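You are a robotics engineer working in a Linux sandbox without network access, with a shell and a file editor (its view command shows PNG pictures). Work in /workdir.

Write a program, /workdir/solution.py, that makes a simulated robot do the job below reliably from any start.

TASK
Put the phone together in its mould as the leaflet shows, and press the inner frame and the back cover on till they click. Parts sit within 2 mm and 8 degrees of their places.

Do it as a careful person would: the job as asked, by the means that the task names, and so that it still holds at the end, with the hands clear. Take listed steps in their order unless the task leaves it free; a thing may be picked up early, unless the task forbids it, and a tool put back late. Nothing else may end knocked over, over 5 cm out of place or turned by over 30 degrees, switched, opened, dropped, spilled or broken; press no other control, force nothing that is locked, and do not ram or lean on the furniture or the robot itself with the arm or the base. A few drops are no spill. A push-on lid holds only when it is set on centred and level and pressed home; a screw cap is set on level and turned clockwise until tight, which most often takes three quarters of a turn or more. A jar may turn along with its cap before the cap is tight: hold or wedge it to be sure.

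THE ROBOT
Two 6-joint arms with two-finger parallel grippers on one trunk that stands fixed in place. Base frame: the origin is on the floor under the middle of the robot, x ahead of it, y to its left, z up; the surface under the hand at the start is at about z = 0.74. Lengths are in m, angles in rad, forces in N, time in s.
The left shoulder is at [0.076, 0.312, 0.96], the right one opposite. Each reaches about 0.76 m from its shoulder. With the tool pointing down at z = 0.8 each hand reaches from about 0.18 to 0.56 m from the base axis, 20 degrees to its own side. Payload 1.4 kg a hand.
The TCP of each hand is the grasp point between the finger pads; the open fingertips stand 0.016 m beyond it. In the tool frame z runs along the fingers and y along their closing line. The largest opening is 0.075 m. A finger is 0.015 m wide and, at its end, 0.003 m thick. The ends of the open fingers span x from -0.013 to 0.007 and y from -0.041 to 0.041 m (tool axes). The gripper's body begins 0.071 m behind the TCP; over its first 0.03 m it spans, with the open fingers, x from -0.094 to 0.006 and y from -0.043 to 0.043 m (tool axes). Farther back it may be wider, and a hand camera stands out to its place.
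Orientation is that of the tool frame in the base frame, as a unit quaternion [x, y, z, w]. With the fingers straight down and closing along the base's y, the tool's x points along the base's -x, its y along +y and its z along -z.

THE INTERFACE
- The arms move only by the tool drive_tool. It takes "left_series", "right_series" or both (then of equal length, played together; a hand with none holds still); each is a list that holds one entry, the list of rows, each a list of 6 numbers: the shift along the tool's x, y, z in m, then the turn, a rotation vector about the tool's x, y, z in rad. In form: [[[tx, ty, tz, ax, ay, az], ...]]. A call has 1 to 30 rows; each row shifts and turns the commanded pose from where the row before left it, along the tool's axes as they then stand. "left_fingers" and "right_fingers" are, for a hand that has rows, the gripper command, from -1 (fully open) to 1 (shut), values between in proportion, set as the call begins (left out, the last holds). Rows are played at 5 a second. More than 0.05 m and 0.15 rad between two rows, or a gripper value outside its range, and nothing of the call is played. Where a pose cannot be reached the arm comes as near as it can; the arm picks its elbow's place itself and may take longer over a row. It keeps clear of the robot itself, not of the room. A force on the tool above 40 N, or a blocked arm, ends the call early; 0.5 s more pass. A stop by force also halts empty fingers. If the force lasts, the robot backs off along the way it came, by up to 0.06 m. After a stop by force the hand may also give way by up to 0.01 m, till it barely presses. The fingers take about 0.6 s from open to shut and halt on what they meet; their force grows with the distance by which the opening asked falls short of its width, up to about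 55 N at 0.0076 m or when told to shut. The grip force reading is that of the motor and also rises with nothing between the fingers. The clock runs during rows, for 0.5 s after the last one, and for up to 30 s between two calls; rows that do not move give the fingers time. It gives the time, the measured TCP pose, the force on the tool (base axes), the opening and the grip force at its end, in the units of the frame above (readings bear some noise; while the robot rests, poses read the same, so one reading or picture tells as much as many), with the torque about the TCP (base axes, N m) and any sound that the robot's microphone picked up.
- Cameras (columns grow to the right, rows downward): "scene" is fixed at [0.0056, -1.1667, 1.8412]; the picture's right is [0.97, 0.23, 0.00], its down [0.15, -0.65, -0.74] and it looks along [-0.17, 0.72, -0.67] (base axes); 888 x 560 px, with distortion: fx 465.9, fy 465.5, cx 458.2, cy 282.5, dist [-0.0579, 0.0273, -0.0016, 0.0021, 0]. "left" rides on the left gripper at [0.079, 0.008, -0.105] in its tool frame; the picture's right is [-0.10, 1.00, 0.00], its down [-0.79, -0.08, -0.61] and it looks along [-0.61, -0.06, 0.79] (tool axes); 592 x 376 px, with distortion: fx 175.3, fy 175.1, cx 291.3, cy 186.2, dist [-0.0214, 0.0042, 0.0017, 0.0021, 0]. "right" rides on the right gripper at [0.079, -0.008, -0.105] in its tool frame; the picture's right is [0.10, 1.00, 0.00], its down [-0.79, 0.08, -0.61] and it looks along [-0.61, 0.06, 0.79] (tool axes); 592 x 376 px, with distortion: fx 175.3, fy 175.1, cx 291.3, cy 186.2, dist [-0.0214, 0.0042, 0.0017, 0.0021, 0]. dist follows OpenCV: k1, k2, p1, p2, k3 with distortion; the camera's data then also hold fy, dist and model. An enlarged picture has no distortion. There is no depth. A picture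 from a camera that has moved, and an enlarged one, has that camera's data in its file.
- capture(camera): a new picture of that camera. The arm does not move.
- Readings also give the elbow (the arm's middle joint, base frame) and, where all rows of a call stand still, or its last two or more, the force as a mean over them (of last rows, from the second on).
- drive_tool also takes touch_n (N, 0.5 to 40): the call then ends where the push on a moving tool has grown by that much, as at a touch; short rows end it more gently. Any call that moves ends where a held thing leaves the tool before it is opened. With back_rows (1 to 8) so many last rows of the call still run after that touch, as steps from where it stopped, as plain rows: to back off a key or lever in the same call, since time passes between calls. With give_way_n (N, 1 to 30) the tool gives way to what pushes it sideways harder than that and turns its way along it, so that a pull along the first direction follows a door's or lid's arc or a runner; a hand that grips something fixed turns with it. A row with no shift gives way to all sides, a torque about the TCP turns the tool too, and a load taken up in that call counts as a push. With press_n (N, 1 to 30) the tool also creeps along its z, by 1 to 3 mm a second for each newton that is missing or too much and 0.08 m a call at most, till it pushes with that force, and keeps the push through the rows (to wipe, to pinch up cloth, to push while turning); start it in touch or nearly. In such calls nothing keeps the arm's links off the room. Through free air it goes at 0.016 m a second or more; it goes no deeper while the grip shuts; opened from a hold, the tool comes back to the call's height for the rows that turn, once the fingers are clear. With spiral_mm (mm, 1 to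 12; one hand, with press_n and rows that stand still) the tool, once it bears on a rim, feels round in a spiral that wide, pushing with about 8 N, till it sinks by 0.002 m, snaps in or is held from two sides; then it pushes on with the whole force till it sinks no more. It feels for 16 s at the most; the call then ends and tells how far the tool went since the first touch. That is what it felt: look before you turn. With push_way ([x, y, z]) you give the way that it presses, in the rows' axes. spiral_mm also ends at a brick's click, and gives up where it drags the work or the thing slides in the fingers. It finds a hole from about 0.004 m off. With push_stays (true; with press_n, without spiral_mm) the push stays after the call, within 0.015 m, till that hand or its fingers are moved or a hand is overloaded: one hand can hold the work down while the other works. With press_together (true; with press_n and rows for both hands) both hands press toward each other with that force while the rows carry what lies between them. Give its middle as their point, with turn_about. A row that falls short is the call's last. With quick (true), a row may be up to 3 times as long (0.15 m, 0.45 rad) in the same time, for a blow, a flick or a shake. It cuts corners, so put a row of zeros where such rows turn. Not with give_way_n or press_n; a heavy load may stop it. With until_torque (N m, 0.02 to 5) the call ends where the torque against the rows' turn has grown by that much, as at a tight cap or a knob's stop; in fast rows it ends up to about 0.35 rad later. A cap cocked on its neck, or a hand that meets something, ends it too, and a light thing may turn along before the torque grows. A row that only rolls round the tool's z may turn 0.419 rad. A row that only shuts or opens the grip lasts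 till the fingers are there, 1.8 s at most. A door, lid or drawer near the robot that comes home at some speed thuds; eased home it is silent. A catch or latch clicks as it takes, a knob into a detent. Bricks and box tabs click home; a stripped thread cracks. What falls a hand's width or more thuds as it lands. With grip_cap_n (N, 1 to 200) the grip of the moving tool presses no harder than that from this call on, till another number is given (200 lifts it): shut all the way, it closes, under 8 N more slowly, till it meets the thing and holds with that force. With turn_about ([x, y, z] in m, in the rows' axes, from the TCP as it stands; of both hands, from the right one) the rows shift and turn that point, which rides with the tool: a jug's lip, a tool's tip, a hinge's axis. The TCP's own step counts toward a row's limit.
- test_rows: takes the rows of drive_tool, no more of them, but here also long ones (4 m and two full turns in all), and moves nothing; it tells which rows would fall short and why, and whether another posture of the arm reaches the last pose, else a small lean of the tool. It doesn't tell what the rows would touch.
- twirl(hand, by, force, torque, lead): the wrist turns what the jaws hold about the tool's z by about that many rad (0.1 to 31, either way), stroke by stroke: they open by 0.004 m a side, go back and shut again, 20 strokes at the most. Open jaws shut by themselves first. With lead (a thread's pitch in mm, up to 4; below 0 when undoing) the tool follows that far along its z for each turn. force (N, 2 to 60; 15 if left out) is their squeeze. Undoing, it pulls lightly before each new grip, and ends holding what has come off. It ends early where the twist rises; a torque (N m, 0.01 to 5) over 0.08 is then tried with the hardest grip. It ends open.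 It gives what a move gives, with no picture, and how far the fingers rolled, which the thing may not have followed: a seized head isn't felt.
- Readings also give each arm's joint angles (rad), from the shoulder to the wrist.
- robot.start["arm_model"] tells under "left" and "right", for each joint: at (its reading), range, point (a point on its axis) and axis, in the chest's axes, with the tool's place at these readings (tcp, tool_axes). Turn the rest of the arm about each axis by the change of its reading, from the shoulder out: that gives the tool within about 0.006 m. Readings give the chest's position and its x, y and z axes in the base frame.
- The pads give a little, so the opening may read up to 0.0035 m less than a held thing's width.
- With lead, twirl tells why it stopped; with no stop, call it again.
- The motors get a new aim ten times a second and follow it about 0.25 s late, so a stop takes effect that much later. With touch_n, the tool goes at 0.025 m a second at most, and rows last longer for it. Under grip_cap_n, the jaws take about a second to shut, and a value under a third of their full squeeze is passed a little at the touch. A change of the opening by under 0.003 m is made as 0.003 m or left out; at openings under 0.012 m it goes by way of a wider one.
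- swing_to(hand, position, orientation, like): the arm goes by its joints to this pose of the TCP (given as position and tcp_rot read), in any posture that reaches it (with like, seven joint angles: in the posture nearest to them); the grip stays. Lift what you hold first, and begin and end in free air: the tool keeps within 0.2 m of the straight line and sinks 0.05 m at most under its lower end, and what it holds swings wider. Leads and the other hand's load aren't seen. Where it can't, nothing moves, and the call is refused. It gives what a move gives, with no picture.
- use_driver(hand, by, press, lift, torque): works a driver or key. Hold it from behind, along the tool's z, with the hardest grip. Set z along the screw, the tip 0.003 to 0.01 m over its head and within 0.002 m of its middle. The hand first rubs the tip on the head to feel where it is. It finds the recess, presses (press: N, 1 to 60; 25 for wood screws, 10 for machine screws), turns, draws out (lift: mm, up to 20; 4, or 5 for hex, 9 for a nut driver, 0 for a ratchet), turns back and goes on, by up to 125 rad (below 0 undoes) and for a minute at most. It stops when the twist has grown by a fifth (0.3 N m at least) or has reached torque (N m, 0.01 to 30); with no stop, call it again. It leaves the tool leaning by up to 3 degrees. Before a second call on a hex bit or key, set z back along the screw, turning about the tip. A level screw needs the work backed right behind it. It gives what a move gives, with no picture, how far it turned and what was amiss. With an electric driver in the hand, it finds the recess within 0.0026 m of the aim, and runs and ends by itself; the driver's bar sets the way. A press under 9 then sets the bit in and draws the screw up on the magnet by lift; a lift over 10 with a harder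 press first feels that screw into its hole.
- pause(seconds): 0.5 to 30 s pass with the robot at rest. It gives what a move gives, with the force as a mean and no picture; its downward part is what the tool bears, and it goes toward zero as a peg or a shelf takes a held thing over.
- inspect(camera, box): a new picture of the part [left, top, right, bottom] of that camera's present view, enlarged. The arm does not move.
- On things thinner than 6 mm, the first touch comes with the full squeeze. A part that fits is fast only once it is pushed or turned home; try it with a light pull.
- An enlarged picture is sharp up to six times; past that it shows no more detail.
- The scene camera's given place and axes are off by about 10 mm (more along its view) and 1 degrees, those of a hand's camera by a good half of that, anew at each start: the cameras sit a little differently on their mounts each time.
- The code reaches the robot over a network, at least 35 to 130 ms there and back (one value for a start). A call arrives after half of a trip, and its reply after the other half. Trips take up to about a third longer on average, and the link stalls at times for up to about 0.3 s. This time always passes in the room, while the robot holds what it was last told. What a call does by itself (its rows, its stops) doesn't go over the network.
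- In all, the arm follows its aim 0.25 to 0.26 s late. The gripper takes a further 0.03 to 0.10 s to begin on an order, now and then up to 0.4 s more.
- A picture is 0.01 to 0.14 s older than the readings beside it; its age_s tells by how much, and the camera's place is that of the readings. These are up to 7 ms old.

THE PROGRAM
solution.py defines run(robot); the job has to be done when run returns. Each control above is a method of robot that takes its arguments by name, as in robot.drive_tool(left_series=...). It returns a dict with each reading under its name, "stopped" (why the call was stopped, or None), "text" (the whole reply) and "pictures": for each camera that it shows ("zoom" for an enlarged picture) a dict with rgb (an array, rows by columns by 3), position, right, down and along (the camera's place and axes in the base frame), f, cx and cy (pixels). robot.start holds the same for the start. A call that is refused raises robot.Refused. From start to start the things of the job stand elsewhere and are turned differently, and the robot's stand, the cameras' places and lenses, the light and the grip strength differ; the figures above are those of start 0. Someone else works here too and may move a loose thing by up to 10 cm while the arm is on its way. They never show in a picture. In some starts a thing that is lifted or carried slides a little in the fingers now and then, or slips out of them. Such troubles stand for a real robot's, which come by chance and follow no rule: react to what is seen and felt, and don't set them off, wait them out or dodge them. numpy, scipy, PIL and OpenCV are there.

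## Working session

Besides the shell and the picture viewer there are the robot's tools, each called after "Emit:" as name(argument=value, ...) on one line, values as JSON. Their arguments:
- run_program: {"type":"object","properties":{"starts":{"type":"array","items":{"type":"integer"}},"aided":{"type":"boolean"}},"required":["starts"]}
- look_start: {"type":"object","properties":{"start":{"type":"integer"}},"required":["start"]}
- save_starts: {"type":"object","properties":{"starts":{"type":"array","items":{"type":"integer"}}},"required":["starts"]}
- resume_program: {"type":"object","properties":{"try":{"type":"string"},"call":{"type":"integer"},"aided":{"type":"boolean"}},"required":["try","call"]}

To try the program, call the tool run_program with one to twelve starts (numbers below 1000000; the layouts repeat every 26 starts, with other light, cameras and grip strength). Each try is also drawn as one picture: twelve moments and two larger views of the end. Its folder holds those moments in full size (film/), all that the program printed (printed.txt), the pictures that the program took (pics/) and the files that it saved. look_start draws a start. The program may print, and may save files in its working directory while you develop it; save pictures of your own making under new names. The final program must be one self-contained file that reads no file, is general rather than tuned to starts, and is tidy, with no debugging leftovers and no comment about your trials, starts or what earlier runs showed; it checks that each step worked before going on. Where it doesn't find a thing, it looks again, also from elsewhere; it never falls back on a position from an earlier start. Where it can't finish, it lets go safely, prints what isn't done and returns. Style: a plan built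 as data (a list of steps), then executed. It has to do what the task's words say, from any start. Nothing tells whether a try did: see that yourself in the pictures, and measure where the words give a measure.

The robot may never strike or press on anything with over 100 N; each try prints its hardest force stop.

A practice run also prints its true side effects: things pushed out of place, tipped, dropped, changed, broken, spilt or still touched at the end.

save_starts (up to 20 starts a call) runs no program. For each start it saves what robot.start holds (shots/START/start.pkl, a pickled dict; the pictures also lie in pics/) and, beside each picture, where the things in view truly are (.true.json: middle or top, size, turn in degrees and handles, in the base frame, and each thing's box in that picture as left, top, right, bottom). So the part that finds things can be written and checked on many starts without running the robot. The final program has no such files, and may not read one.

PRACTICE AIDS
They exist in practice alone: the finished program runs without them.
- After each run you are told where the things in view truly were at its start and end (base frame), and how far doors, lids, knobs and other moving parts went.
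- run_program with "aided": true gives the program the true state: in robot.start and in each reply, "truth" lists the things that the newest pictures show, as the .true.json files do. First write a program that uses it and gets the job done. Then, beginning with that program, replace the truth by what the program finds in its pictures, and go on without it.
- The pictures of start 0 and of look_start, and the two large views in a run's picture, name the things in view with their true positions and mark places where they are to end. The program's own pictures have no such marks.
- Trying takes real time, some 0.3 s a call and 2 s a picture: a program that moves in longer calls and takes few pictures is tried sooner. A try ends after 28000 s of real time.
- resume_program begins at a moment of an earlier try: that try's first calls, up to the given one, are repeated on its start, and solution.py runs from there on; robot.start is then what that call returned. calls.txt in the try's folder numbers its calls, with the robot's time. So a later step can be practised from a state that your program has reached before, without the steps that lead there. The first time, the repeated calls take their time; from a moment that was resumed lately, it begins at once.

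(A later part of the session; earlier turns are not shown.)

```bash
cd /workdir; ls; wc -l src/*.py; cat src/00_head.py src/30_kin.py src/40_arm.py
```

```text
dev
exp
pics
runs
shots
solution.py
src
src_v1
start0
   72 src/00_head.py
  344 src/10_edges.py
  190 src/20_models.py
  142 src/30_kin.py
  222 src/40_arm.py
  293 src/50_bench.py
  187 src/60_job.py
  259 src/90_dev.py
 1709 total
"""Puts the phone together in its mould, in the order of the leaflet.

The arms' readings are too coarse for pockets with 0.3 mm of play, so every pose that matters is
measured by fitting edge models of the mould, the parts and the fingers to hand camera pictures.
Lengths are in mm and angles in rad. The work frame has x along the mat and z up; its origin is
over the mat's middle, level with the top of the mould's plate.
"""
import functools
import itertools
from dataclasses import dataclass, replace

import cv2
import numpy as np
from scipy.ndimage import gaussian_filter1d
from scipy.spatial import ConvexHull
from scipy.spatial.transform import Rotation

DEG = np.pi / 180


# ---------------------------------------------------------------- poses as 4 x 4 matrices

def pose(shift=(0, 0, 0), turn=(0, 0, 0)):
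    T = np.eye(4)
    T[:3, :3] = cv2.Rodrigues(np.array(turn, float))[0]
    T[:3, 3] = shift
    return T


def flat(x, y, z, yaw=0.0):
    return pose((x, y, z), (0, 0, yaw))


def from_axes(axes, origin):
    u, _, vt = np.linalg.svd(np.array(axes, float).T)
    T = np.eye(4)
    T[:3, :3], T[:3, 3] = u @ vt, origin
    return T


def inv(T):
    S = np.eye(4)
    S[:3, :3] = T[:3, :3].T
    S[:3, 3] = -T[:3, :3].T @ T[:3, 3]
    return S


def carry(T, points):
    return np.asarray(points, float) @ T[:3, :3].T + T[:3, 3]


def twist(T):
    """The shift and the rotation vector of a pose."""
    return np.r_[T[:3, 3], Rotation.from_matrix(T[:3, :3]).as_rotvec()]


def yaw_of(T):
    return np.arctan2(T[1, 0], T[0, 0])


def wrap(angle, period=2 * np.pi):
    return (angle + period / 2) % period - period / 2


def unit(v):
    return v / np.maximum(np.linalg.norm(v, axis=-1, keepdims=True), 1e-9)


def about(T, point, turn):
    """The pose T, turned by a rotation vector about a point."""
    return pose(point) @ pose(turn=turn) @ pose(-np.asarray(point, float)) @ T


# ---------------------------------------------------------------- kinematics

class Chain:
    """The six joints of an arm, as its readings describe them."""
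    JOINTS = [0, 1, 3, 4, 5, 6]

    def __init__(self, start, side):
        model = start["arm_model"][side]
        chest = pose(1000 * np.array(start["chest position"]))
        self.zero = np.array(model["at"])[self.JOINTS]
        self.low, self.high = np.array(model["range"])[self.JOINTS].T
        self.points = carry(chest, 1000 * np.array(model["point"])[self.JOINTS])
        self.axes = unit(np.array(model["axis"])[self.JOINTS])
        self.tool = chest @ from_axes(model["tool_axes"], 1000 * np.array(model["tcp"]))

    def links(self, q):
        T, frames = np.eye(4), []
        for point, axis, angle in zip(self.points, self.axes, q - self.zero):
            step = pose(turn=axis * angle)
            step[:3, 3] = point - step[:3, :3] @ point
            T = T @ step
            frames.append(T)
        return np.array(frames)

    def forward(self, q):
        return self.links(q)[-1] @ self.tool

    def with_slopes(self, q):
        """The tool's pose, and its shift and turn (base axes) for each joint."""
        frames = self.links(q)
        T = frames[-1] @ self.tool
        axes = np.einsum("nij,nj->ni", frames[:, :3, :3], self.axes)
        points = np.einsum("nij,nj->ni", frames[:, :3, :3], self.points) + frames[:, :3, 3]
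        return T, np.r_[np.cross(axes, T[:3, 3] - points).T, axes.T]

    def guess(self, T):
        """A posture with the elbow up from which to solve for T."""
        out = T[:2, 3] - self.points[0, :2]
        bearing, way = np.arctan2(out[1], out[0]), np.sign(self.axes[0, 2])
        return np.array([bearing * way, 0.9, 1.2, 1.0, np.pi / 2, wrap(bearing - yaw_of(T) - np.pi) * way])

    def solve(self, goal, q=None):
        """Joint angles for a tool pose, or None if it is out of reach."""
        q = self.guess(goal) if q is None else np.array(q, float)
        weights = np.array([1, 1, 1, 200, 200, 200])
        for _ in range(25):
            T, slopes = self.with_slopes(q)
            turn = cv2.Rodrigues(goal[:3, :3] @ T[:3, :3].T)[0].ravel()
            miss = np.r_[goal[:3, 3] - T[:3, 3], turn] * weights
            if np.abs(miss).max() < 0.005:
                return q
            slopes = slopes * weights[:, None]
            step = np.linalg.solve(slopes.T @ slopes + np.eye(6), slopes.T @ miss)
            q = q + step / max(1, np.abs(step).max() / 0.4)
        return None

    def room(self, q):
        """How far (rad) a posture is from the joints' ends and from a stretched elbow."""
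        return -1.0 if q is None else min((q - self.low).min(), (self.high - q).min(), q[2] - 0.3)


class Errors:
    """The way in which an arm's true pose in the work frame differs from its readings:
    the joints' offsets, their sag under the arm's weight, their play, and the work frame's place."""
    OFFSET, SAG, SLOP, WORK = slice(0, 6), slice(6, 12), slice(12, 18), slice(18, 22)
    DOUBT = np.r_[[1.2 * DEG] * 5, 4 * DEG, [0.8 * DEG] * 6, np.array([5, 1, 1, 5, 3, 5]) * DEG / 100, 20, 20, 3, 5 * DEG]

    def __init__(self, chain, work):
        self.chain, self.work, self.last = chain, work, None
        self.x = np.zeros(22)
        self.x[self.SLOP] = np.array([0.15, 0, 0, 0.05, 0.09, 0.05]) * DEG

    def frame(self, x=None):
        return self.work @ flat(*(self.x if x is None else x)[self.WORK])

    def offsets(self, q, x):
        return x[self.OFFSET] + x[self.SAG] * self.chain.with_slopes(q)[1][2] / 400

    def slop(self, lag, x=None):
        return (self.x if x is None else x)[self.SLOP] * np.tanh(lag / (0.2 * DEG))

    def tool(self, q, lag=0.0, x=None):
        x = self.x if x is None else x
        return inv(self.frame(x)) @ self.chain.forward(q + self.offsets(q, x) + self.slop(lag, x))

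    def posture(self, T, near=None):
        """The joint readings at which the tool truly has the pose T, or None."""
        true = self.chain.solve(self.frame() @ T, None if near is None else near + self.offsets(near, self.x))
        if true is None:
            return None
        return true - self.offsets(true - self.offsets(true, self.x), self.x)

    def drift(self, q):
        """How far the errors may have changed on the way since the last sighting."""
        way = np.zeros(6) if self.last is None else np.abs(q - self.last)
        self.last = q
        return np.r_[0.04 * DEG + 0.2 * DEG * np.sqrt(way + 0.2 * way.max()), np.zeros(16)]


class Belief:
    """One Kalman filter for the errors of the arms and the poses of the things on the bench."""

    def __init__(self):
        self.P, self.slots, self.poses = np.zeros((0, 0)), {}, {}

    def reset(self, member, doubt):
        if member not in self.slots:
            self.slots[member] = slice(len(self.P), len(self.P) + len(doubt))
            self.P = np.pad(self.P, (0, len(doubt)))
        self.P[self.slots[member]] = self.P[:, self.slots[member]] = 0
        self.blur(member, doubt)

    def blur(self, member, doubt):
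        self.P[self.slots[member], self.slots[member]] += covariance(doubt)

    def put(self, thing, T, doubt):
        self.poses[thing] = T
        self.reset(thing, doubt)

    def expect(self, arm, thing):
        """The covariance of a thing's pose as seen from an arm's tool."""
        def seen(x):
            return inv(arm.errors.tool(arm.q, arm.q - arm.aim, x)) @ self.poses[thing]
        back, self.H = inv(seen(arm.errors.x)), np.zeros((6, len(self.P)))
        self.H[:, self.slots[arm]] = np.array([twist(back @ seen(arm.errors.x + e)) for e in 1e-5 * np.eye(22)]).T / 1e-5
        self.H[:, self.slots[thing]] = np.eye(6)
        return self.H @ self.P @ self.H.T

    def learn(self, arm, thing, seen, doubt):
        """Takes in the thing's pose as seen from the tool, and the doubt to which the expected one has shrunk."""
        before = self.H @ self.P @ self.H.T
        gain = self.P @ self.H.T @ np.linalg.inv(before)
        for _ in range(3):
            change = gain @ twist(inv(self.poses[thing]) @ arm.tool @ seen)
            for member, slot in self.slots.items():
                if member in self.poses:
                    self.poses[member] = self.poses[member] @ pose(*change[slot].reshape(2, 3))
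                else:
                    member.errors.x = member.errors.x + change[slot]
        self.P = self.P - gain @ (before - doubt) @ gain.T
        self.P = (self.P + self.P.T) / 2

# ---------------------------------------------------------------- one arm with its camera

class Trouble(Exception):
    """A step has not gone as it should; the text tells how."""


class Arm:
    """Moves by joint angles. Each joint sticks till its aim leads it by some slack, which is learnt on the way."""
    STIFFNESS = np.array([80, 80, 80, 10, 10, 10]) * 1000.0    # N mm / rad
    SLIP = np.array([0.18, 0.22, 0.22, 0.15, 0.15, 0.15]) * DEG
    SQUEEZE = (6, 25)
    SUBSETS = np.array(list(itertools.product((False, True), repeat=6)))[1:]

    def __init__(self, robot, side, work):
        self.robot, self.side = robot, side
        self.chain = Chain(robot.start, side)
        self.errors = Errors(self.chain, work)
        self.mount, self.lens = camera_mount(side), robot.start["pictures"][side]
        self.slack = np.outer((-1, 1), (0.35, 0.9, 0.6, 0.6, 0.45, 0.4)) * DEG
        self.read(robot.start)
        self.aim, self.sounds, self.sighted = self.q, [], False

    # -- readings

    def read(self, reply):
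        T = pose(1000 * np.array(reply[self.side + "_position"]))
        T[:3, :3] = Rotation.from_quat(reply[self.side + "_tcp_rot"]).as_matrix()
        angles = np.array(reply[self.side + "_joint angles"])[Chain.JOINTS]
        solved = self.chain.solve(T, angles)
        self.q = angles if solved is None else solved
        self.opening = 1000 * reply[self.side + "_grip_width"]
        self.reply = reply

    @property
    def at(self):
        """The joint readings without their play."""
        return self.q + self.errors.slop(self.q - self.aim)

    @property
    def tool(self):
        return self.errors.tool(self.at)

    @property
    def tip(self):
        return carry(self.tool, (0, 0, TIP))

    def room(self, T):
        return self.chain.room(self.errors.posture(T))

    def within_reach(self, T):
        """The pose T, leaning outward about the fingertips as far as it takes to be in reach."""
        tip = carry(T, (0, 0, TIP))
        out = tip - carry(inv(self.errors.frame()), self.chain.points[0])
        axis = unit(np.cross(out, (0, 0, 1)))
        leaning = (about(T, tip, axis * tilt) for tilt in np.arange(0, 40, 1.5) * DEG)
        return next((S for S in leaning if self.room(S) > 0), T)

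    # -- moving

    def drive(self, aims, **options):
        """Plays aims for the joints, one a row."""
        rows, last = [], self.chain.forward(self.aim)
        for aim in aims:
            target = self.chain.forward(aim)
            step = twist(inv(last) @ target)
            count = int(max(np.linalg.norm(step[:3]) / 45, np.linalg.norm(step[3:]) / 0.14)) + 1
            stations = [last @ pose(*(step * k / count).reshape(2, 3)) for k in range(count + 1)]
            rows += [(twist(inv(a) @ b) / (1000, 1000, 1000, 1, 1, 1)).tolist() for a, b in zip(stations, stations[1:])]
            last = target
        for first in range(0, len(rows), 30):
            self.read(self.robot.drive_tool(**{self.side + "_series": [rows[first:first + 30]]}, **options))
            self.sounds += [self.reply["heard"]] if self.reply.get("heard") else []
            if self.reply["stopped"]:
                reason = self.reply["stopped"]
                self.take_aim(self.q)
                raise Trouble(f"the {self.side} arm was stopped: {reason}")
        self.aim = aims[-1]

    def take_aim(self, aim):
        """Sets the aim afresh, where rows only add to it."""
        T = self.chain.forward(aim)
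        self.read(self.robot.swing_to(hand=self.side, position=(T[:3, 3] / 1000).tolist(),
                                      orientation=Rotation.from_matrix(T[:3, :3]).as_quat().tolist(),
                                      like=np.insert(aim, 2, 0).tolist()))
        self.aim = aim

    def follow(self, postures, extra=0.0, **options):
        """Leads the joints through postures and leaves them in the middle of their slack."""
        start = here = self.at
        lead, ways, aims = self.aim - start, np.zeros(6), []
        for q in postures:
            ways = np.where(np.abs(q - here) > 1e-5, np.sign(q - here), ways)
            lead = np.where(ways, self.slack[(ways > 0).astype(int), range(6)] + ways * extra, lead)
            aims.append(q + lead)
            here = q
        rest = np.where(ways, here + self.slack.mean(0), self.aim)
        self.drive(aims + aims[-1:] + [rest], **options)
        slid = (self.at - start) * ways > 0.1 * DEG
        for j in np.flatnonzero(slid & (np.sign(here - start) == ways)):
            side = int(ways[j] > 0)
            self.slack[side, j] += 0.5 * np.clip(aims[-1][j] - self.at[j] - self.slack[side, j], -DEG / 2, DEG / 2)
        return slid

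    def path(self, start, goal, step):
        """Postures from one to another, with the tool's height changing evenly."""
        ends = [self.chain.forward(q) for q in (start, goal)]
        change = twist(inv(ends[0]) @ ends[1])
        count = int(max(np.linalg.norm(change[:3]) / step, np.abs(goal - start).max() / 0.11)) + 1
        postures = []
        for share in np.arange(1, count) / count:
            q = start + share * (goal - start)
            T = self.chain.forward(q)
            T[2, 3] = ends[0][2, 3] + share * (ends[1][2, 3] - ends[0][2, 3])
            level = self.chain.solve(T, q)
            postures.append(q if level is None else level)
        return postures + [goal]

    def go(self, *poses, step=25.0, **options):
        """Moves the tool through poses in the work frame."""
        postures = [self.at]
        for T in poses:
            goal = self.errors.posture(T)
            if self.chain.room(goal) < -0.1:
                raise Trouble(f"the {self.side} arm cannot reach {T[:3, 3].round()}")
            postures += self.path(postures[-1], goal, step)
        last = postures[-1] - postures[-2]
        ease = [postures[-1] - share * last for share in (0.4, 0.12)] if step > 8 else []
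        self.follow(postures[1:-1] + ease + postures[-1:], **options)

    def miss(self, goal, held):
        """The shift and turn, in the axes of goal, that bring a frame that rides with the tool onto goal."""
        return -twist(inv(goal) @ self.tool @ held)

    def settle(self, goal, held, tolerance, tries=14):
        """Nudges as few joints as will do till a frame that rides with the tool lies within tolerance of goal."""
        extra = np.zeros(6)
        for _ in range(tries):
            miss = self.miss(goal, held) / tolerance
            if np.abs(miss).max() <= 1:
                return True
            at = self.at
            slopes = np.array([twist(inv(goal) @ self.errors.tool(at + e) @ held) for e in 1e-4 * np.eye(6)]).T
            slopes = (slopes / np.array(tolerance)[:, None] + miss[:, None]) / 1e-4
            options = []
            for joints in self.SUBSETS:
                turns = np.zeros(6)
                turns[joints] = np.linalg.lstsq(slopes[:, joints], miss, rcond=None)[0]
                left = np.abs(miss - slopes @ turns)
                scatter = ((slopes * self.SLIP * joints) ** 2).sum(1)
                options.append((np.log(left ** 2 + scatter + 1).sum() + 20 * (left - 0.7).clip(0).sum(), turns))
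            turns = min(options, key=lambda option: option[0])[1]
            count = int(np.abs(turns).max() / DEG) + 1
            slid = self.follow([at + turns * (k + 1) / count for k in range(count)], extra)
            extra = np.where(slid, 0, extra + 0.1 * DEG * (turns != 0))
        return np.abs(self.miss(goal, held) / tolerance).max() <= 1

    def push(self, point, forces):
        """From a touch, bears down on a point with one force after the other till something snaps, and eases off."""
        q, self.sounds = self.q, []
        T, slopes = self.chain.with_slopes(q + self.errors.offsets(q, self.errors.x))
        down = np.array([0, 0, -1.0])
        give = slopes.T @ np.r_[down, np.cross(carry(self.errors.frame(), point) - T[:3, 3], down)] / self.STIFFNESS
        rest, last = q + self.slack.mean(0), 0
        for force in forces:
            self.drive([rest + give * f for f in (*np.linspace(last, force, 5)[1:], force, force)])
            last = force
            if self.sounds:
                break
        self.drive([rest + give * f for f in np.linspace(last, 0, 6)[1:]])
        return any("snap" in sound or "click" in sound for sound in self.sounds)

    def fingers(self, opening):
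        if abs(opening - self.opening) > 0.5:
            self.drive([self.aim], **{self.side + "_fingers": 1 - 2 * opening / WIDEST}, grip_cap_n=200)

    def grip(self):
        """Shuts the fingers gently, then firmly."""
        for force in self.SQUEEZE:
            self.drive([self.aim], **{self.side + "_fingers": 1}, grip_cap_n=force)

    # -- looking

    def picture(self, points, margin=4):
        """An enlarged picture of points in the camera's frame, as far as they are in view."""
        height, width = self.lens["rgb"].shape[:2]
        size = np.array([width, height])
        uv = (self.lens["cx"], self.lens["cy"]) + self.lens["f"] * points[:, :2] / points[:, 2:].clip(1)
        low, high = (uv.min(0) - margin).clip(0, size), (uv.max(0) + margin).clip(0, size)
        half = size / 2 * np.clip(((high - low) / size).max(), 1 / 6, 1)
        middle = ((low + high) / 2).clip(half, size - half)
        box = np.rint(np.r_[middle - half, middle + half]).astype(int).tolist()
        return Picture(self.robot.inspect(camera=self.side, box=box)["pictures"]["zoom"])

    def in_view(self, points):
        """Which points in the camera's frame the picture shows."""
        height, width = self.lens["rgb"].shape[:2]
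        within = np.abs(points[:, :2]) * self.lens["f"] < points[:, 2:] * (width / 2, height / 2)
        return within.all(1) & ~hidden(points, np.zeros(3), self.solids)

    @property
    def solids(self):
        return placed(hand_solids(self.opening), inv(self.mount))

    def calibrate(self):
        """Finds how the camera sits from where it sees the fingers."""
        found = Fit(inv(camera_mount(self.side)), doubt=covariance([5, 5, 5, 0.008, 0.008, 0.008]))
        for opening in (WIDEST, 36):
            self.fingers(opening)
            model, prior = finger_edges(self.opening), found
            sight = Sight([self.picture(carry(prior.T, model.corners[:, 0]), 20 if opening > 50 else 4)], np.eye(4), [])
            if opening > 50:
                starts = [sight.search(model, pose((0, 0, depth)) @ prior.T, 13, cell=1) for depth in range(-12, 13, 4)]
                found = max((sight.fit(model, T, prior.doubt, (2.5, 1.5, 0.8, 0.5), prior.T) for T in starts),
                            key=lambda f: f.count)
            else:
                found = sight.fit(model, prior.T, prior.doubt, (0.8, 0.5, 0.4))
            if found.share < 0.6:
                return False
        self.mount = inv(found.T)
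        return True
```

```bash
cd /workdir; cat src/10_edges.py src/20_models.py
```

```text
# ---------------------------------------------------------------- edge models

# How the colour changes on leaving a shape, as weights of red, green and blue.
# ANY takes any change, and STROKE is the middle of a thin white line.
DARK, BRIGHT, WARM, COOL, RED, GREEN, ANY, STROKE = range(8)
CUES = np.array([[1, 1, 1], [-1, -1, -1], [-1.8, 0, 1.5], [1.8, 0, -1.5], [-1.5, 1.5, 1], [1, -2, 1.5], [0, 0, 0],
                 [3, 2, 0]], np.float32) / 3


@dataclass
class Edges:
    """Samples along outlines. Each has three corners of its cross-section, of which the
    outermost as seen from the camera makes the edge."""
    corners: np.ndarray
    normals: np.ndarray
    tangents: np.ndarray
    cues: np.ndarray

    def __add__(self, other):
        return Edges(*(np.concatenate(pair) for pair in zip(vars(self).values(), vars(other).values())))

    def __getitem__(self, keep):
        return Edges(*(column[keep] for column in vars(self).values()))

    @property
    def radius(self):
        return np.linalg.norm(self.corners[:, 0, :2], axis=1).max()

    def thinned(self, count):
        return self[np.unique(np.linspace(0, len(self.cues) - 1, count).astype(int))]

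    def moved(self, T):
        return Edges(carry(T, self.corners), self.normals @ T[:3, :3].T, self.tangents @ T[:3, :3].T, self.cues)

    def seen_from(self, eye):
        outward = np.einsum("nkc,nc->nk", unit(self.corners - eye), self.normals)
        return self.corners[np.arange(len(outward)), outward.argmax(1)]


def edges(points, normals, section, cue):
    """section: (outward offset, height) of the corners of the outline's cross-section."""
    section = np.array((list(section) * 3)[:3], float)
    normals = np.c_[normals, np.zeros(len(normals))]
    corners = np.c_[points, np.zeros(len(points))][:, None] + normals[:, None] * section[None, :, :1]
    corners[..., 2] = section[:, 1]
    return Edges(corners, normals, np.cross(normals, (0, 0, 1)), np.full(len(points), cue))


def line(a, b, normal, section, cue, step=1.5):
    count = max(2, int(np.hypot(b[0] - a[0], b[1] - a[1]) / step) + 1)
    return edges(np.linspace(a, b, count), np.tile(normal, (count, 1)), section, cue)


def rect(x, y, w, h, section, cue, trim=0.8, step=1.5, sides="NSEW", hole=False):
    found = []
    for side in sides:
        n = np.array({"N": (0, 1), "S": (0, -1), "E": (1, 0), "W": (-1, 0)}[side], float)
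        middle = np.array([x, y]) + n * (w / 2, h / 2)
        half = np.abs(n[::-1]) * (w / 2 - trim, h / 2 - trim)
        found.append(line(middle - half, middle + half, -n if hole else n, section, cue, step))
    return join(found)


def patch(x0, x1, y0, y1, section, cue, trim=0.8, step=1.2, sides="NSEW"):
    return rect((x0 + x1) / 2, (y0 + y1) / 2, x1 - x0, y1 - y0, section, cue, trim, step, sides)


def disc(x, y, diameter, section, cue, count=20):
    a = np.arange(count) * 2 * np.pi / count
    normals = np.c_[np.cos(a), np.sin(a)]
    return edges((x, y) + normals * diameter / 2, normals, section, cue)


def ridge(a, b, normal, count):
    """A dark edge in space from a to b, without its very ends."""
    points = np.linspace(a, b, count + 2)[1:-1]
    tangent = unit(np.subtract(b, a))
    normal = unit(normal - tangent * (tangent @ normal))
    return Edges(np.stack([points] * 3, 1), np.tile(normal, (count, 1)), np.tile(tangent, (count, 1)),
                 np.full(count, DARK))


def join(items):
    items = list(items)
    return sum(items[1:], items[0])


def area(x0, x1, y0, y1, z, count=4):
    return np.array([(x, y, z) for x in np.linspace(x0, x1, count) for y in np.linspace(y0, y1, count)])


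def ring(w, h, z, count=5):
    points = area(-w / 2, w / 2, -h / 2, h / 2, z, count)
    return points[np.isclose(np.abs(points[:, :2]), (w / 2, h / 2)).any(1)]


def block(x, y, w, h, z0, z1):
    """A box as half-spaces: rows (n, d) with n . p + d <= 0 inside."""
    return np.array([[1, 0, 0, -x - w / 2], [-1, 0, 0, x - w / 2], [0, 1, 0, -y - h / 2],
                     [0, -1, 0, y - h / 2], [0, 0, 1, -z1], [0, 0, -1, z0]], float)


def hull(points):
    return np.unique(ConvexHull(points).equations.round(6), axis=0)


def placed(solids, T):
    back = inv(T)
    return [solid @ back for solid in solids]


def lift_over(points, blocks, beside, above):
    """How far the points have to rise to clear upright blocks by these margins."""
    blocks = np.array(blocks)
    outside = blocks[..., :3] @ points.T + blocks[..., 3:]
    return np.where(outside[:, :4].max(1) < beside, above - outside[:, 4], 0).max()


def hidden(points, eye, solids, margin=0.3):
    """Which points have one of the convex solids between them and the eye."""
    rays = eye - points
    blocked = np.zeros(len(points), bool)
    for solid in solids:
        height = points @ solid[:, :3].T + solid[:, 3] - margin
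        rate = rays @ solid[:, :3].T
        t = -height / np.where(np.abs(rate) < 1e-9, 1e-9, rate)
        enter = np.where(rate < 0, t, 0).max(1).clip(0)
        leave = np.where(rate >= 0, t, 1).min(1)
        blocked |= enter < leave
    return blocked


# ---------------------------------------------------------------- fitting models to pictures

def likeness(rgb, colour):
    """From 0 to 1, how well pixels go with a colour, allowing for shade and colour cast."""
    total, due = rgb.sum(-1) + 40, sum(colour) + 40
    tint = ((rgb + 13) / total[..., None] - (np.array(colour) + 13) / due) / 0.13
    return np.exp(-0.5 * ((tint ** 2).sum(-1) + (np.log(total / due) / 0.7) ** 2)).astype(np.float32)


class Picture:
    """A picture without distortion; points are given in the camera's frame."""

    def __init__(self, data):
        self.f, self.centre = data["f"], np.array([data["cx"], data["cy"]])
        self.rgb = np.asarray(data["rgb"], np.float32)
        self.size = np.array(self.rgb.shape[1::-1])

    def project(self, points):
        return self.centre + self.f * points[..., :2] / np.maximum(points[..., 2:], 1e-3)

    def shows(self, points, border=0.0):
        uv = self.project(points)
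        return (points[..., 2] > 20) & (uv >= border).all(-1) & (uv <= self.size - 1 - border).all(-1)

    def sample(self, uv, blur=0.0):
        rgb = cv2.GaussianBlur(self.rgb, (0, 0), blur) if blur else self.rgb
        flat_uv = uv.reshape(len(uv), -1, 2).astype(np.float32)
        colours = cv2.remap(rgb, flat_uv, None, cv2.INTER_LINEAR, borderMode=cv2.BORDER_REPLICATE)
        return colours.reshape(uv.shape[:-1] + (3,))


class Probe:
    """The colour steps across a model's edges in one picture, within reach (mm) of where they are due."""
    STEP = 0.5

    def __init__(self, picture, points, model, T, reach):
        seen = carry(T, points)
        uv = picture.project(seen)
        along = unit(picture.project(carry(T, points + 0.1 * model.tangents)) - uv)
        across = along[:, ::-1] * (1, -1)
        outward = picture.project(carry(T, points + 0.1 * model.normals)) - uv
        across *= np.sign((outward * across).sum(1, keepdims=True))
        self.scale = picture.f / seen[:, 2]
        towards = (np.c_[across, -(across * seen[:, :2]).sum(1) / seen[:, 2]] * self.scale[:, None]) @ T[:3, :3]
        # How far (px) each sample moves across its edge with a shift or turn of the model in its own frame.
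        self.slopes = np.c_[towards, np.cross(points, towards)]
        self.reach = np.maximum(reach * self.scale, 1.5)
        count = int(np.ceil((min(self.reach.max(), 120) + 3) / self.STEP))
        self.offsets = np.arange(-count, count + 1) * self.STEP
        spots = uv[:, None] + self.offsets[:, None] * across[:, None]
        colours = sum(picture.sample(spots + k * along[:, None]) for k in (-2, -1, 0, 1, 2)) / 5
        change = gaussian_filter1d(colours, 1.3, axis=1, order=1, mode="nearest") / self.STEP
        self.rise = np.where(model.cues[:, None] == ANY, np.sqrt((change ** 2).mean(2)),
                             np.einsum("nkc,nc->nk", change, CUES[model.cues]))
        strokes = model.cues == STROKE
        self.rise[strokes] = -gaussian_filter1d(self.rise[strokes], 1.3, axis=1, order=1, mode="nearest") / self.STEP
        self.contrast = self.rise / (gaussian_filter1d(colours.mean(2), 4, axis=1, mode="nearest") + 15)
        self.contrast[((spots < 1) | (spots > picture.size - 2)).any(2)] = 0

    def matches(self):
        """For each sample the offset (px) of the best step, and whether there is a clear one."""
        rows = np.arange(len(self.scale))
        peak = np.zeros_like(self.rise, bool)
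        peak[:, 1:-1] = (self.rise[:, 1:-1] > self.rise[:, :-2]) & (self.rise[:, 1:-1] >= self.rise[:, 2:])
        away = np.abs(self.offsets) / self.reach[:, None]
        worth = np.where(peak & (away <= 1), np.minimum(self.contrast, 0.25) * (1 - 0.5 * away), 0)
        best = worth.argmax(1).clip(1, len(self.offsets) - 2)
        before, at, after = (self.rise[rows, best + k] for k in (-1, 0, 1))
        fine = np.clip((before - after) / np.minimum(2 * (before - 2 * at + after), -1e-6), -0.5, 0.5)
        return self.offsets[best] + fine * self.STEP, (worth[rows, best] > 0.02) & (at > 1.5)

    def support(self, moves, blur):
        """For each small move of the model (rows of twists), how well its samples then lie on steps."""
        width = max(1, int(round(blur * np.median(self.scale) / self.STEP))) * 2 + 1
        worth = cv2.dilate(np.minimum(self.contrast / 0.08, 1).clip(0).astype(np.float32), np.ones((1, width), np.uint8))
        worth -= worth.mean(1, keepdims=True)
        columns = np.rint((moves @ self.slopes.T - self.offsets[0]) / self.STEP).astype(int)
        return worth[np.arange(len(self.scale)), columns.clip(0, len(self.offsets) - 1)].sum(1)


@dataclass
class Fit:
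    """A pose, the share and the count of edge samples that bear it out, and its covariance."""
    T: np.ndarray
    share: float = 0.0
    count: int = 0
    doubt: np.ndarray = None


def covariance(doubt):
    return np.diag(np.square(doubt)) if np.ndim(doubt) == 1 else doubt


@dataclass
class Sight:
    """Pictures from one place. T takes the frame in which models are posed to the camera's frame;
    solids, in the camera's frame, may hide them."""
    pictures: list
    T: np.ndarray
    solids: list

    @property
    def eye(self):
        return inv(self.T)[:3, 3]

    def probes(self, model, T, reach):
        T = self.T @ T
        points = model.seen_from(inv(T)[:3, 3])
        free = ~hidden(carry(T, points), np.zeros(3), self.solids)
        made = []
        for picture in sorted(self.pictures, key=lambda p: -p.f):
            inside = free & picture.shows(carry(T, points), 4)
            if inside.any():
                made.append(Probe(picture, points[inside], model[inside], T, reach))
                free &= ~inside
        return made

    def search(self, model, T, reach, turn=0.0, cell=0.5):
        """Shifts the model in its own plane, and turns it, to where most of its edges are met."""
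        steps = np.arange(-reach, reach + cell / 2, cell)
        turns = np.linspace(-turn, turn, 2 * int(turn * model.radius / cell / 2) + 1) * (turn * model.radius > 2 * cell)
        moves = np.array([(x, y, 0, 0, 0, a) for x in steps for y in steps for a in turns])
        found = self.probes(model.thinned(200), T, 1.5 * reach + turn * model.radius)
        if not found:
            return T
        best = moves[sum(p.support(moves, 0.7 * cell) for p in found).argmax()]
        return T @ pose(best[:3], best[3:])

    def fit(self, model, T, doubt, reaches=(1.2, 0.7, 0.4), prior=None, grain=0.1):
        """Refines the pose T of a model. doubt: how far it may lie from the prior pose (T if none is given),
        along and about the model's axes. grain (mm): how little a single sample is to be trusted."""
        prior, doubt = T if prior is None else prior, covariance(doubt)
        stiffness = np.linalg.inv(doubt)
        for reach in reaches:
            found = self.probes(model, T, reach)
            if not found:
                return Fit(prior, doubt=doubt)
            offsets, clear = (np.concatenate(x) for x in zip(*(p.matches() for p in found)))
            slopes = np.concatenate([p.slopes for p in found])
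            scale = np.concatenate([p.scale for p in found])
            noise = np.hypot(0.3, grain * scale)
            strayed, move = twist(inv(prior) @ T), np.zeros(6)
            for width in (reach, reach / 2, reach / 3, reach / 4, reach / 4):
                miss = (offsets - slopes @ move) / np.maximum(width * scale, 0.5)
                weights = clear / (1 + miss ** 2) ** 2 / noise ** 2 / 4
                normal = slopes.T @ (slopes * weights[:, None]) + stiffness
                move = np.linalg.solve(normal, slopes.T @ (weights * offsets) - stiffness @ strayed)
            T = T @ pose(move[:3], move[3:])
        met = clear & (np.abs(offsets - slopes @ move) < np.maximum(0.2 * scale, 0.7))
        return Fit(T, met.mean(), int(met.sum()), np.linalg.inv(normal))

    def top_view(self, middle, half, z, scale):
        """A square of the plane at height z as seen from above, and where in it something is seen."""
        steps = np.arange(-half, half + 1) / scale
        x, y = np.meshgrid(middle[0] + steps, middle[1] + steps)
        points = carry(self.T, np.dstack([x, y, np.full_like(x, z)]))
        view, seen = np.zeros(x.shape + (3,), np.float32), np.zeros(x.shape, bool)
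        for picture in sorted(self.pictures, key=lambda p: p.f):
            inside = picture.shows(points, 1)
            if inside.any():
                blur = max(0.4 * picture.f / np.median(points[inside, 2]) / scale, 0.3)
                view[inside] = picture.sample(picture.project(points), blur)[inside]
                seen |= inside
        coarse = points[::4, ::4]
        blocked = hidden(coarse.reshape(-1, 3), np.zeros(3), self.solids, 1.5).reshape(coarse.shape[:2])
        seen &= ~np.kron(blocked, np.ones((4, 4), bool))[:len(x), :len(x)]
        return view, cv2.erode(seen.astype(np.uint8), np.ones((5, 5), np.uint8))

    def locate(self, model, paint, middle, reach, z, yaws, scale):
        """The few level poses at height z, within reach of middle, in which a model's edges and its paint (pairs of
        a colour and points) are best met, the best first. scale (px/mm) sets how nearly they have to be met."""
        model, eye = model.thinned(70), self.eye
        level = z + model.corners[..., 2].mean()
        inner, margin = int(reach * scale), int((model.radius + 8) * scale) + 1
        view, seen = self.top_view(middle, inner + margin, level, scale)
        size = 2 * inner + 1
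        light = cv2.GaussianBlur(view.mean(2), (0, 0), 2.5) + 15
        slope = [cv2.Sobel(view, -1, *d) * (seen / light / 8)[..., None] for d in ((1, 0), (0, 1))]
        painted = [likeness(view, colour) * seen / len(points) / len(paint) for colour, points in paint]

        @functools.lru_cache(None)
        def steps(cue, way):
            c, s = np.cos(way * np.pi / 12), np.sin(way * np.pi / 12)
            across, along = c * slope[0] + s * slope[1], c * slope[1] - s * slope[0]
            if cue == ANY:
                step = np.sqrt((across ** 2).mean(2)) - np.sqrt((along ** 2).mean(2))
            else:
                step = across @ CUES[cue] - np.abs(along @ CUES[cue])
            met = cv2.dilate((step / (step.clip(0) + 0.04)).clip(0).astype(np.float32), np.ones((2, 2), np.uint8))
            return (met - 0.5 * cv2.blur(met, (13, 13))) / len(model.cues)

        def window(layer, point):
            ray = point - eye
            spot = (eye + ray * (level - eye[2]) / ray[2])[:2] - middle
            u, v = np.rint(spot * scale + margin + 0.25).astype(int).clip(0, 2 * margin)
            return layer[v:v + size, u:u + size]

        scores = []
        for yaw in yaws:
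            T = flat(*middle, z, yaw)
            posed = model.moved(T)
            ways = np.rint(np.arctan2(posed.normals[:, 1], posed.normals[:, 0]) * 12 / np.pi).astype(int) % 24
            scores.append(sum(window(steps(*kind), p) for p, *kind in zip(posed.seen_from(eye), posed.cues, ways))
                          + sum(window(layer, p) for layer, (_, ps) in zip(painted, paint) for p in carry(T, ps)))
        best, turns, found = np.max(scores, 0).astype(np.float32) / 2, np.argmax(scores, 0), []
        for _ in range(3):
            _, top, _, (u, v) = cv2.minMaxLoc(best)
            found.append(Fit(flat(*(middle + (np.array([u, v]) - inner) / scale), z, yaws[turns[v, u]]), top))
            cv2.circle(best, (u, v), int(model.radius * scale / 2) + 2, 0, -1)
        return found


# ---------------------------------------------------------------- the phone

TABLE, MAT, PEDESTAL, FLOOR, RIB_TOP, RIM_TOP, GUIDE_TOP = -13.0, -10.0, -3.0, 2.0, 3.8, 4.5, 10.0
PLAY = 0.3
BLUE, METAL, BLACK = (15, 75, 170), (150, 158, 172), (36, 38, 44)
CORNERS = list(itertools.product((-1, 1), repeat=2))


@dataclass(eq=False)
class Part:
    """A part's frame has its origin in the middle of its underside."""
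    name: str
    size: tuple
    place: tuple
    paint: list
    marks: Edges           # the edges that show against any ground
    outline: Edges = None  # those that its pocket hides
    symmetry: int = 1      # how many of its turns look alike; 0 for all
    ribs: str = ""         # the sides on which its pocket's rib stands free
    holds: list = None     # what it can be taken by, the best first: x, y, length, width, the fingertips' height, top

    def __post_init__(self):
        self.holds = self.holds or [(0, 0, *self.size[:2], 0.7, self.size[2])]
        self.edges = self.marks + self.outline if self.outline else self.marks
        self.seat, self.solid = flat(*self.place), block(*self.holds[0][:4], 0, self.size[2])

    def box(self, margin=0.0):
        w, h = np.array(self.size[:2]) / 2 + margin
        return np.r_[area(-w, w, -h, h, 0, 2), area(-w, w, -h, h, self.size[2], 2)]


def logic_board():
    shields = [patch(-2.9, 13, *span, [(0, 3.5)], ANY) for span in ((4.6, 16.4), (-17.4, 1.4))]
    plugs = [patch(-13.5, -11.75, *span, [(0, 2.55)], WARM, 0.5, sides="NSE") for span in ((7.5, 14.65), (-4.55, 2.65))]
    return Part("logic board", (30, 39, 3.5), (45, -11, FLOOR),
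                [((45, 95, 65), area(-13, -5, -18, 18, 1)), (METAL, area(-1, 11, -15, 14, 3))],
                join(shields + plugs), rect(0, 0, 30, 39, [(0, 0.5), (0, 1.3)], GREEN, 2),
                ribs="NE", holds=[(5, -0.5, 16, 34, 1.8, 3.5)])


def charging_board():
    marks = (patch(-11.9, -0.75, 5.05, 10.95, [(0, 1.4), (0, 3.9)], DARK, step=0.7, sides="NSE")
             + patch(-12, -5.2, -11.9, -4.35, [(0, 1.4), (0, 3.9)], ANY, 1.5, 0.7, "NSE"))
    return Part("charging board", (24, 28, 4), (-59, 16.5, FLOOR),
                [((190, 140, 50), area(1, 10, -12, 12, 1)), (BLACK, area(-10, -2, 6.5, 9.5, 4, 2))],
                marks, rect(0, 0, 24, 28, [(0, 0.5), (0, 1.2)], WARM, 2, 1),
                ribs="S", holds=[(-6.5, -0.6, 11, 23, 1.8, 3.9)])


def camera(name, width, height, can, lens, x, y, ribs):
    marks = (disc(0, 0, lens, [(0, can + 0.2), (0, height)], DARK, 32)
             + rect(0, 0, width - 0.2, width - 0.2, [(0, can)], ANY, step=width / 14))
    return Part(name, (width, width, height), (x, y, FLOOR),
                [(BLACK, ring(0.58 * lens, 0.58 * lens, height, 3)), (METAL, ring(0.78 * width, 0.78 * width, can, 2))],
                marks, symmetry=4, ribs=ribs, holds=[(0, 0, width, width, can / 5 - 0.1, can)])


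def sounder(name, size, plate, x, y):
    return Part(name, (*size, 4), (x, y, FLOOR),
                [(BLACK, ring(*np.add(size, plate) / 2, 4)), (METAL, ring(*np.multiply(plate, 0.6), 4, 3))],
                rect(0, 0, *plate, [(0, 4)], BRIGHT, 1.3, sum(plate) / 35),
                rect(0, 0, *size, [(0, 0.4), (0, 3.6)], DARK, 1.2, sum(size) / 30), symmetry=2, ribs="N")


def motor():
    return Part("motor", (10, 10, 4), (-59, -4.7, FLOOR), [((145, 35, 35), area(-2, 2, -2, 2, 4))],
                disc(0, 0, 7.6, [(0, 4)], RED, 32) + disc(0, 0, 10.05, [(0, 3.55)], ANY, 32), symmetry=0, ribs="EW")


def battery():
    marks = patch(-5.37, 25, -22.5, -13.44, [(0, 3.95)], BRIGHT) + rect(33, 9, 4, 36, [(0, 4)], WARM, 0, 1, "W")
    outline = (rect(-2, 0, 66, 55.6, [(0, 0.3), (0, 3.7)], DARK, 2, 2, "NSW")
               + rect(33, 0, 4, 56, [(0, 0), (0, 4)], WARM, 2, 2, "E"))
    return Part("battery", (70, 56, 4), (-8, 0, FLOOR),
                [(BLACK, area(-31, 27, -9, 24, 4)), ((190, 165, 50), area(33, 33, 0, 25, 4))], marks, outline)


def inner_frame():
    contacts = [rect(x, y, 3.25, 2.3, [(0, 4)], WARM, 0.5, 1) for x in (-68, -50, 67.5) for y in (-5.8, -25.8)]
    outline = (rect(0, 0, 150, 68, [(0, 0.5), (0, 3.3)], DARK, 9, 3)
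               + rect(-8.27, 0, 71.8, 64.9, [(0, 3), (0, 3.8)], DARK, 7, 3, "EW", True))
    return Part("inner frame", (150, 68, 4), (0, 0, 4.0),
                [((42, 48, 90), np.r_[area(-71, -48, 0, 28, 4), area(31, 70, 5, 9, 4)]),
                 ((105, 112, 150), area(38, 55, -21, -2, 4))],
                join(contacts) + patch(34.6, 58.7, -24.8, 1.2, [(0, 4)], BRIGHT), outline,
                holds=[(0, 0, 150, 68, 0.5, 4), (51.3, 0, 47.4, 20, 0.5, 4)])


def back_cover():
    marks = (patch(34.67, 72.4, 9.68, 30.4, [(0, 1.5), (0, 3.4)], ANY, 4.5)
             + disc(45, 21, 9, [(0, 3.6)], BRIGHT) + disc(63.5, 21, 12.15, [(0, 3.6)], BRIGHT)
             + rect(0, 0, 150, 68, [(0, 0), (0, 1.5)], WARM, 9, 2.5))
    return Part("back cover", (150, 68, 1.5), (0, 0, 7.5),
                [((200, 105, 60), area(-68, 68, -28, 4, 1.5, 5)), (BLACK, area(53, 55, 12, 29, 3.4, 3))], marks,
                holds=[(0, 0, 150, 68, -1.2, 1.5), (53.5, 20, 37.7, 20.7, 1.8, 3.4)])


INNER_PARTS = [
    logic_board(), charging_board(),
    camera("large camera", 15, 5.4, 3.85, 11.95, 63.5, 21, "SW"),
    camera("small camera", 11, 5.05, 3.6, 8.3, 45, 21, "NSEW"),
    sounder("earpiece", (8.5, 15), (5.35, 10.55), 67.5, -21),
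    camera("selfie camera", 8, 4.1, 2.9, 5.45, 67.5, -3.5, "NS"),
    motor(), sounder("loudspeaker", (24, 19), (15.05, 13.5), -59, -21.5), battery(),
]
FRAME, COVER = inner_frame(), back_cover()
GUIDES = [solid for a, b in CORNERS for solid in (block(69 * a, 37.3 * b, 24.6, 6, 0, GUIDE_TOP),
                                                  block(78.3 * a, 28.8 * b, 6, 23, 0, GUIDE_TOP))]
WALLS = ([block(0, 0, 184, 102, MAT, 0), block(0, 0, 150, 68, 0, RIB_TOP)]
         + [block(0, 33 * side, 150, 2, 0, RIM_TOP) for side in (-1, 1)]
         + [block(74 * side, 0, 2, 68, 0, RIM_TOP) for side in (-1, 1)])
GROUND = [block(0, 0, 480, 270, TABLE, MAT), block(0, 0, 4000, 4000, TABLE - 20, TABLE)]


def guide_edges():
    wall, found = [(0, 0), (0, GUIDE_TOP)], []
    for a, b in CORNERS:
        found += [line((58 * a, 40.3 * b), (79 * a, 40.3 * b), (0, b), wall, DARK, 2),
                  line((81.3 * a, 18.5 * b), (81.3 * a, 38 * b), (a, 0), wall, DARK, 2),
                  line((56.7 * a, 37.3 * b), (56.7 * a, 39.5 * b), (-a, 0), wall, DARK, 1),
                  line((78.3 * a, 17.4 * b), (80.5 * a, 17.4 * b), (0, -b), wall, DARK, 1)]
    return join(found)


def chassis_edges():
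    found = [rect(-8, 16 * side, 60, 9, [(0, FLOOR + 0.05)], BRIGHT, step=2) for side in (-1, 1)]
    found.append(rect(0, 0, 150, 68, [(0, 0), (0, RIM_TOP - 0.8), (-0.7, RIM_TOP - 0.1)], DARK, trim=20, step=2.5))
    for part in INNER_PARTS:
        box = (*part.place[:2], part.size[0] + 2 * PLAY, part.size[1] + 2 * PLAY)
        step = 1.2 + part.size[0] / 40
        found.append(rect(*box, [(0, FLOOR), (0, FLOOR + 1.3), (-0.6, RIB_TOP)], DARK, 1.2, step, hole=True))
        if part.ribs:
            found.append(rect(*box, [(1, FLOOR), (1, RIB_TOP)], DARK, 0.5, step, part.ribs))
    return join(found)


PLATE = rect(0, 0, 184, 102, [(-0.87, -0.2), (-0.1, -0.97)], WARM, trim=8, step=2.5)
MOULD, CHASSIS = PLATE + guide_edges(), chassis_edges()
PLATE_PAINT = [(METAL, ring(172, 92, 0)), (BLUE, ring(205, 122, MAT))]
MAT_EDGE = rect(0, 0, 479.8, 269.7, [(0, -11.5), (0, -10.75)], COOL, trim=10, step=3)
RULER = edges(np.c_[np.linspace(-220, 220, 89), np.full(89, -126)], np.tile((1, 0), (89, 1)), [(0, MAT - 0.1)], STROKE)
MAT_PAINT = [(BLUE, ring(440, 230, MAT, 7)), (BLUE, ring(360, 160, MAT))]


# ---------------------------------------------------------------- the hand, in the tool's frame

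TIP, FRONT, WIDEST = 16.0, 5.05, 75.0
DOWN = pose(turn=(0, np.pi, 0))
# Cross-sections of a finger: z, the x of its back, its thickness.
FINGER = np.array([(TIP, -6.52, 2.69), (-11.7, -29.7, 7.53), (-30, -45, 14.95), (-71, -80, 32)])


def finger_corners(opening, side, section):
    z, back, thickness = FINGER[section]
    pad = opening / 2 + 0.13
    return np.array([(x, side * y, z) for x in (FRONT, back) for y in (pad, pad + thickness)])


def finger_edges(opening):
    found = []
    for side in (-1, 1):
        tip, knee, root = (finger_corners(opening, side, k) for k in range(3))
        outward = np.array([0.0, side, 0])
        found += [ridge(tip[1], knee[1], outward, 20), ridge(knee[1], root[1], outward, 20),
                  ridge(tip[0], tip[1], np.array([0.5, 0, 1]), 6),
                  ridge(tip[0], tip[2], -outward, 10), ridge(tip[2], knee[2], -outward, 20)]
    return join(found)


def finger_points(closed, opened):
    """Points of the space that the fingers' ends sweep between two openings."""
    points = []
    for z in TIP - np.array([0, 1.5, 3, 5, 8, 12, 20]):
        back, thickness = (np.interp(-z, -FINGER[:, 0], FINGER[:, k]) for k in (1, 2))
        points.append(area(back, FRONT, closed / 2, opened / 2 + thickness, z, 5))
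    return np.concatenate(points + [p * (1, -1, 1) for p in points])


def hand_solids(opening):
    fingers = [hull(np.r_[finger_corners(opening, side, k), finger_corners(opening, side, k + 1)])
               for side in (-1, 1) for k in range(3)]
    return fingers + [block(-44, 0, 100, 90, -200, -71)]


def camera_mount(side):
    s = 1 if side == "right" else -1
    return from_axes([[0.0967 * s, 0.9953, 0], [-0.7871, 0.0768 * s, -0.6121], [-0.6092, 0.0588 * s, 0.7908]],
                     (79, -7.4 * s, -104.75))
```

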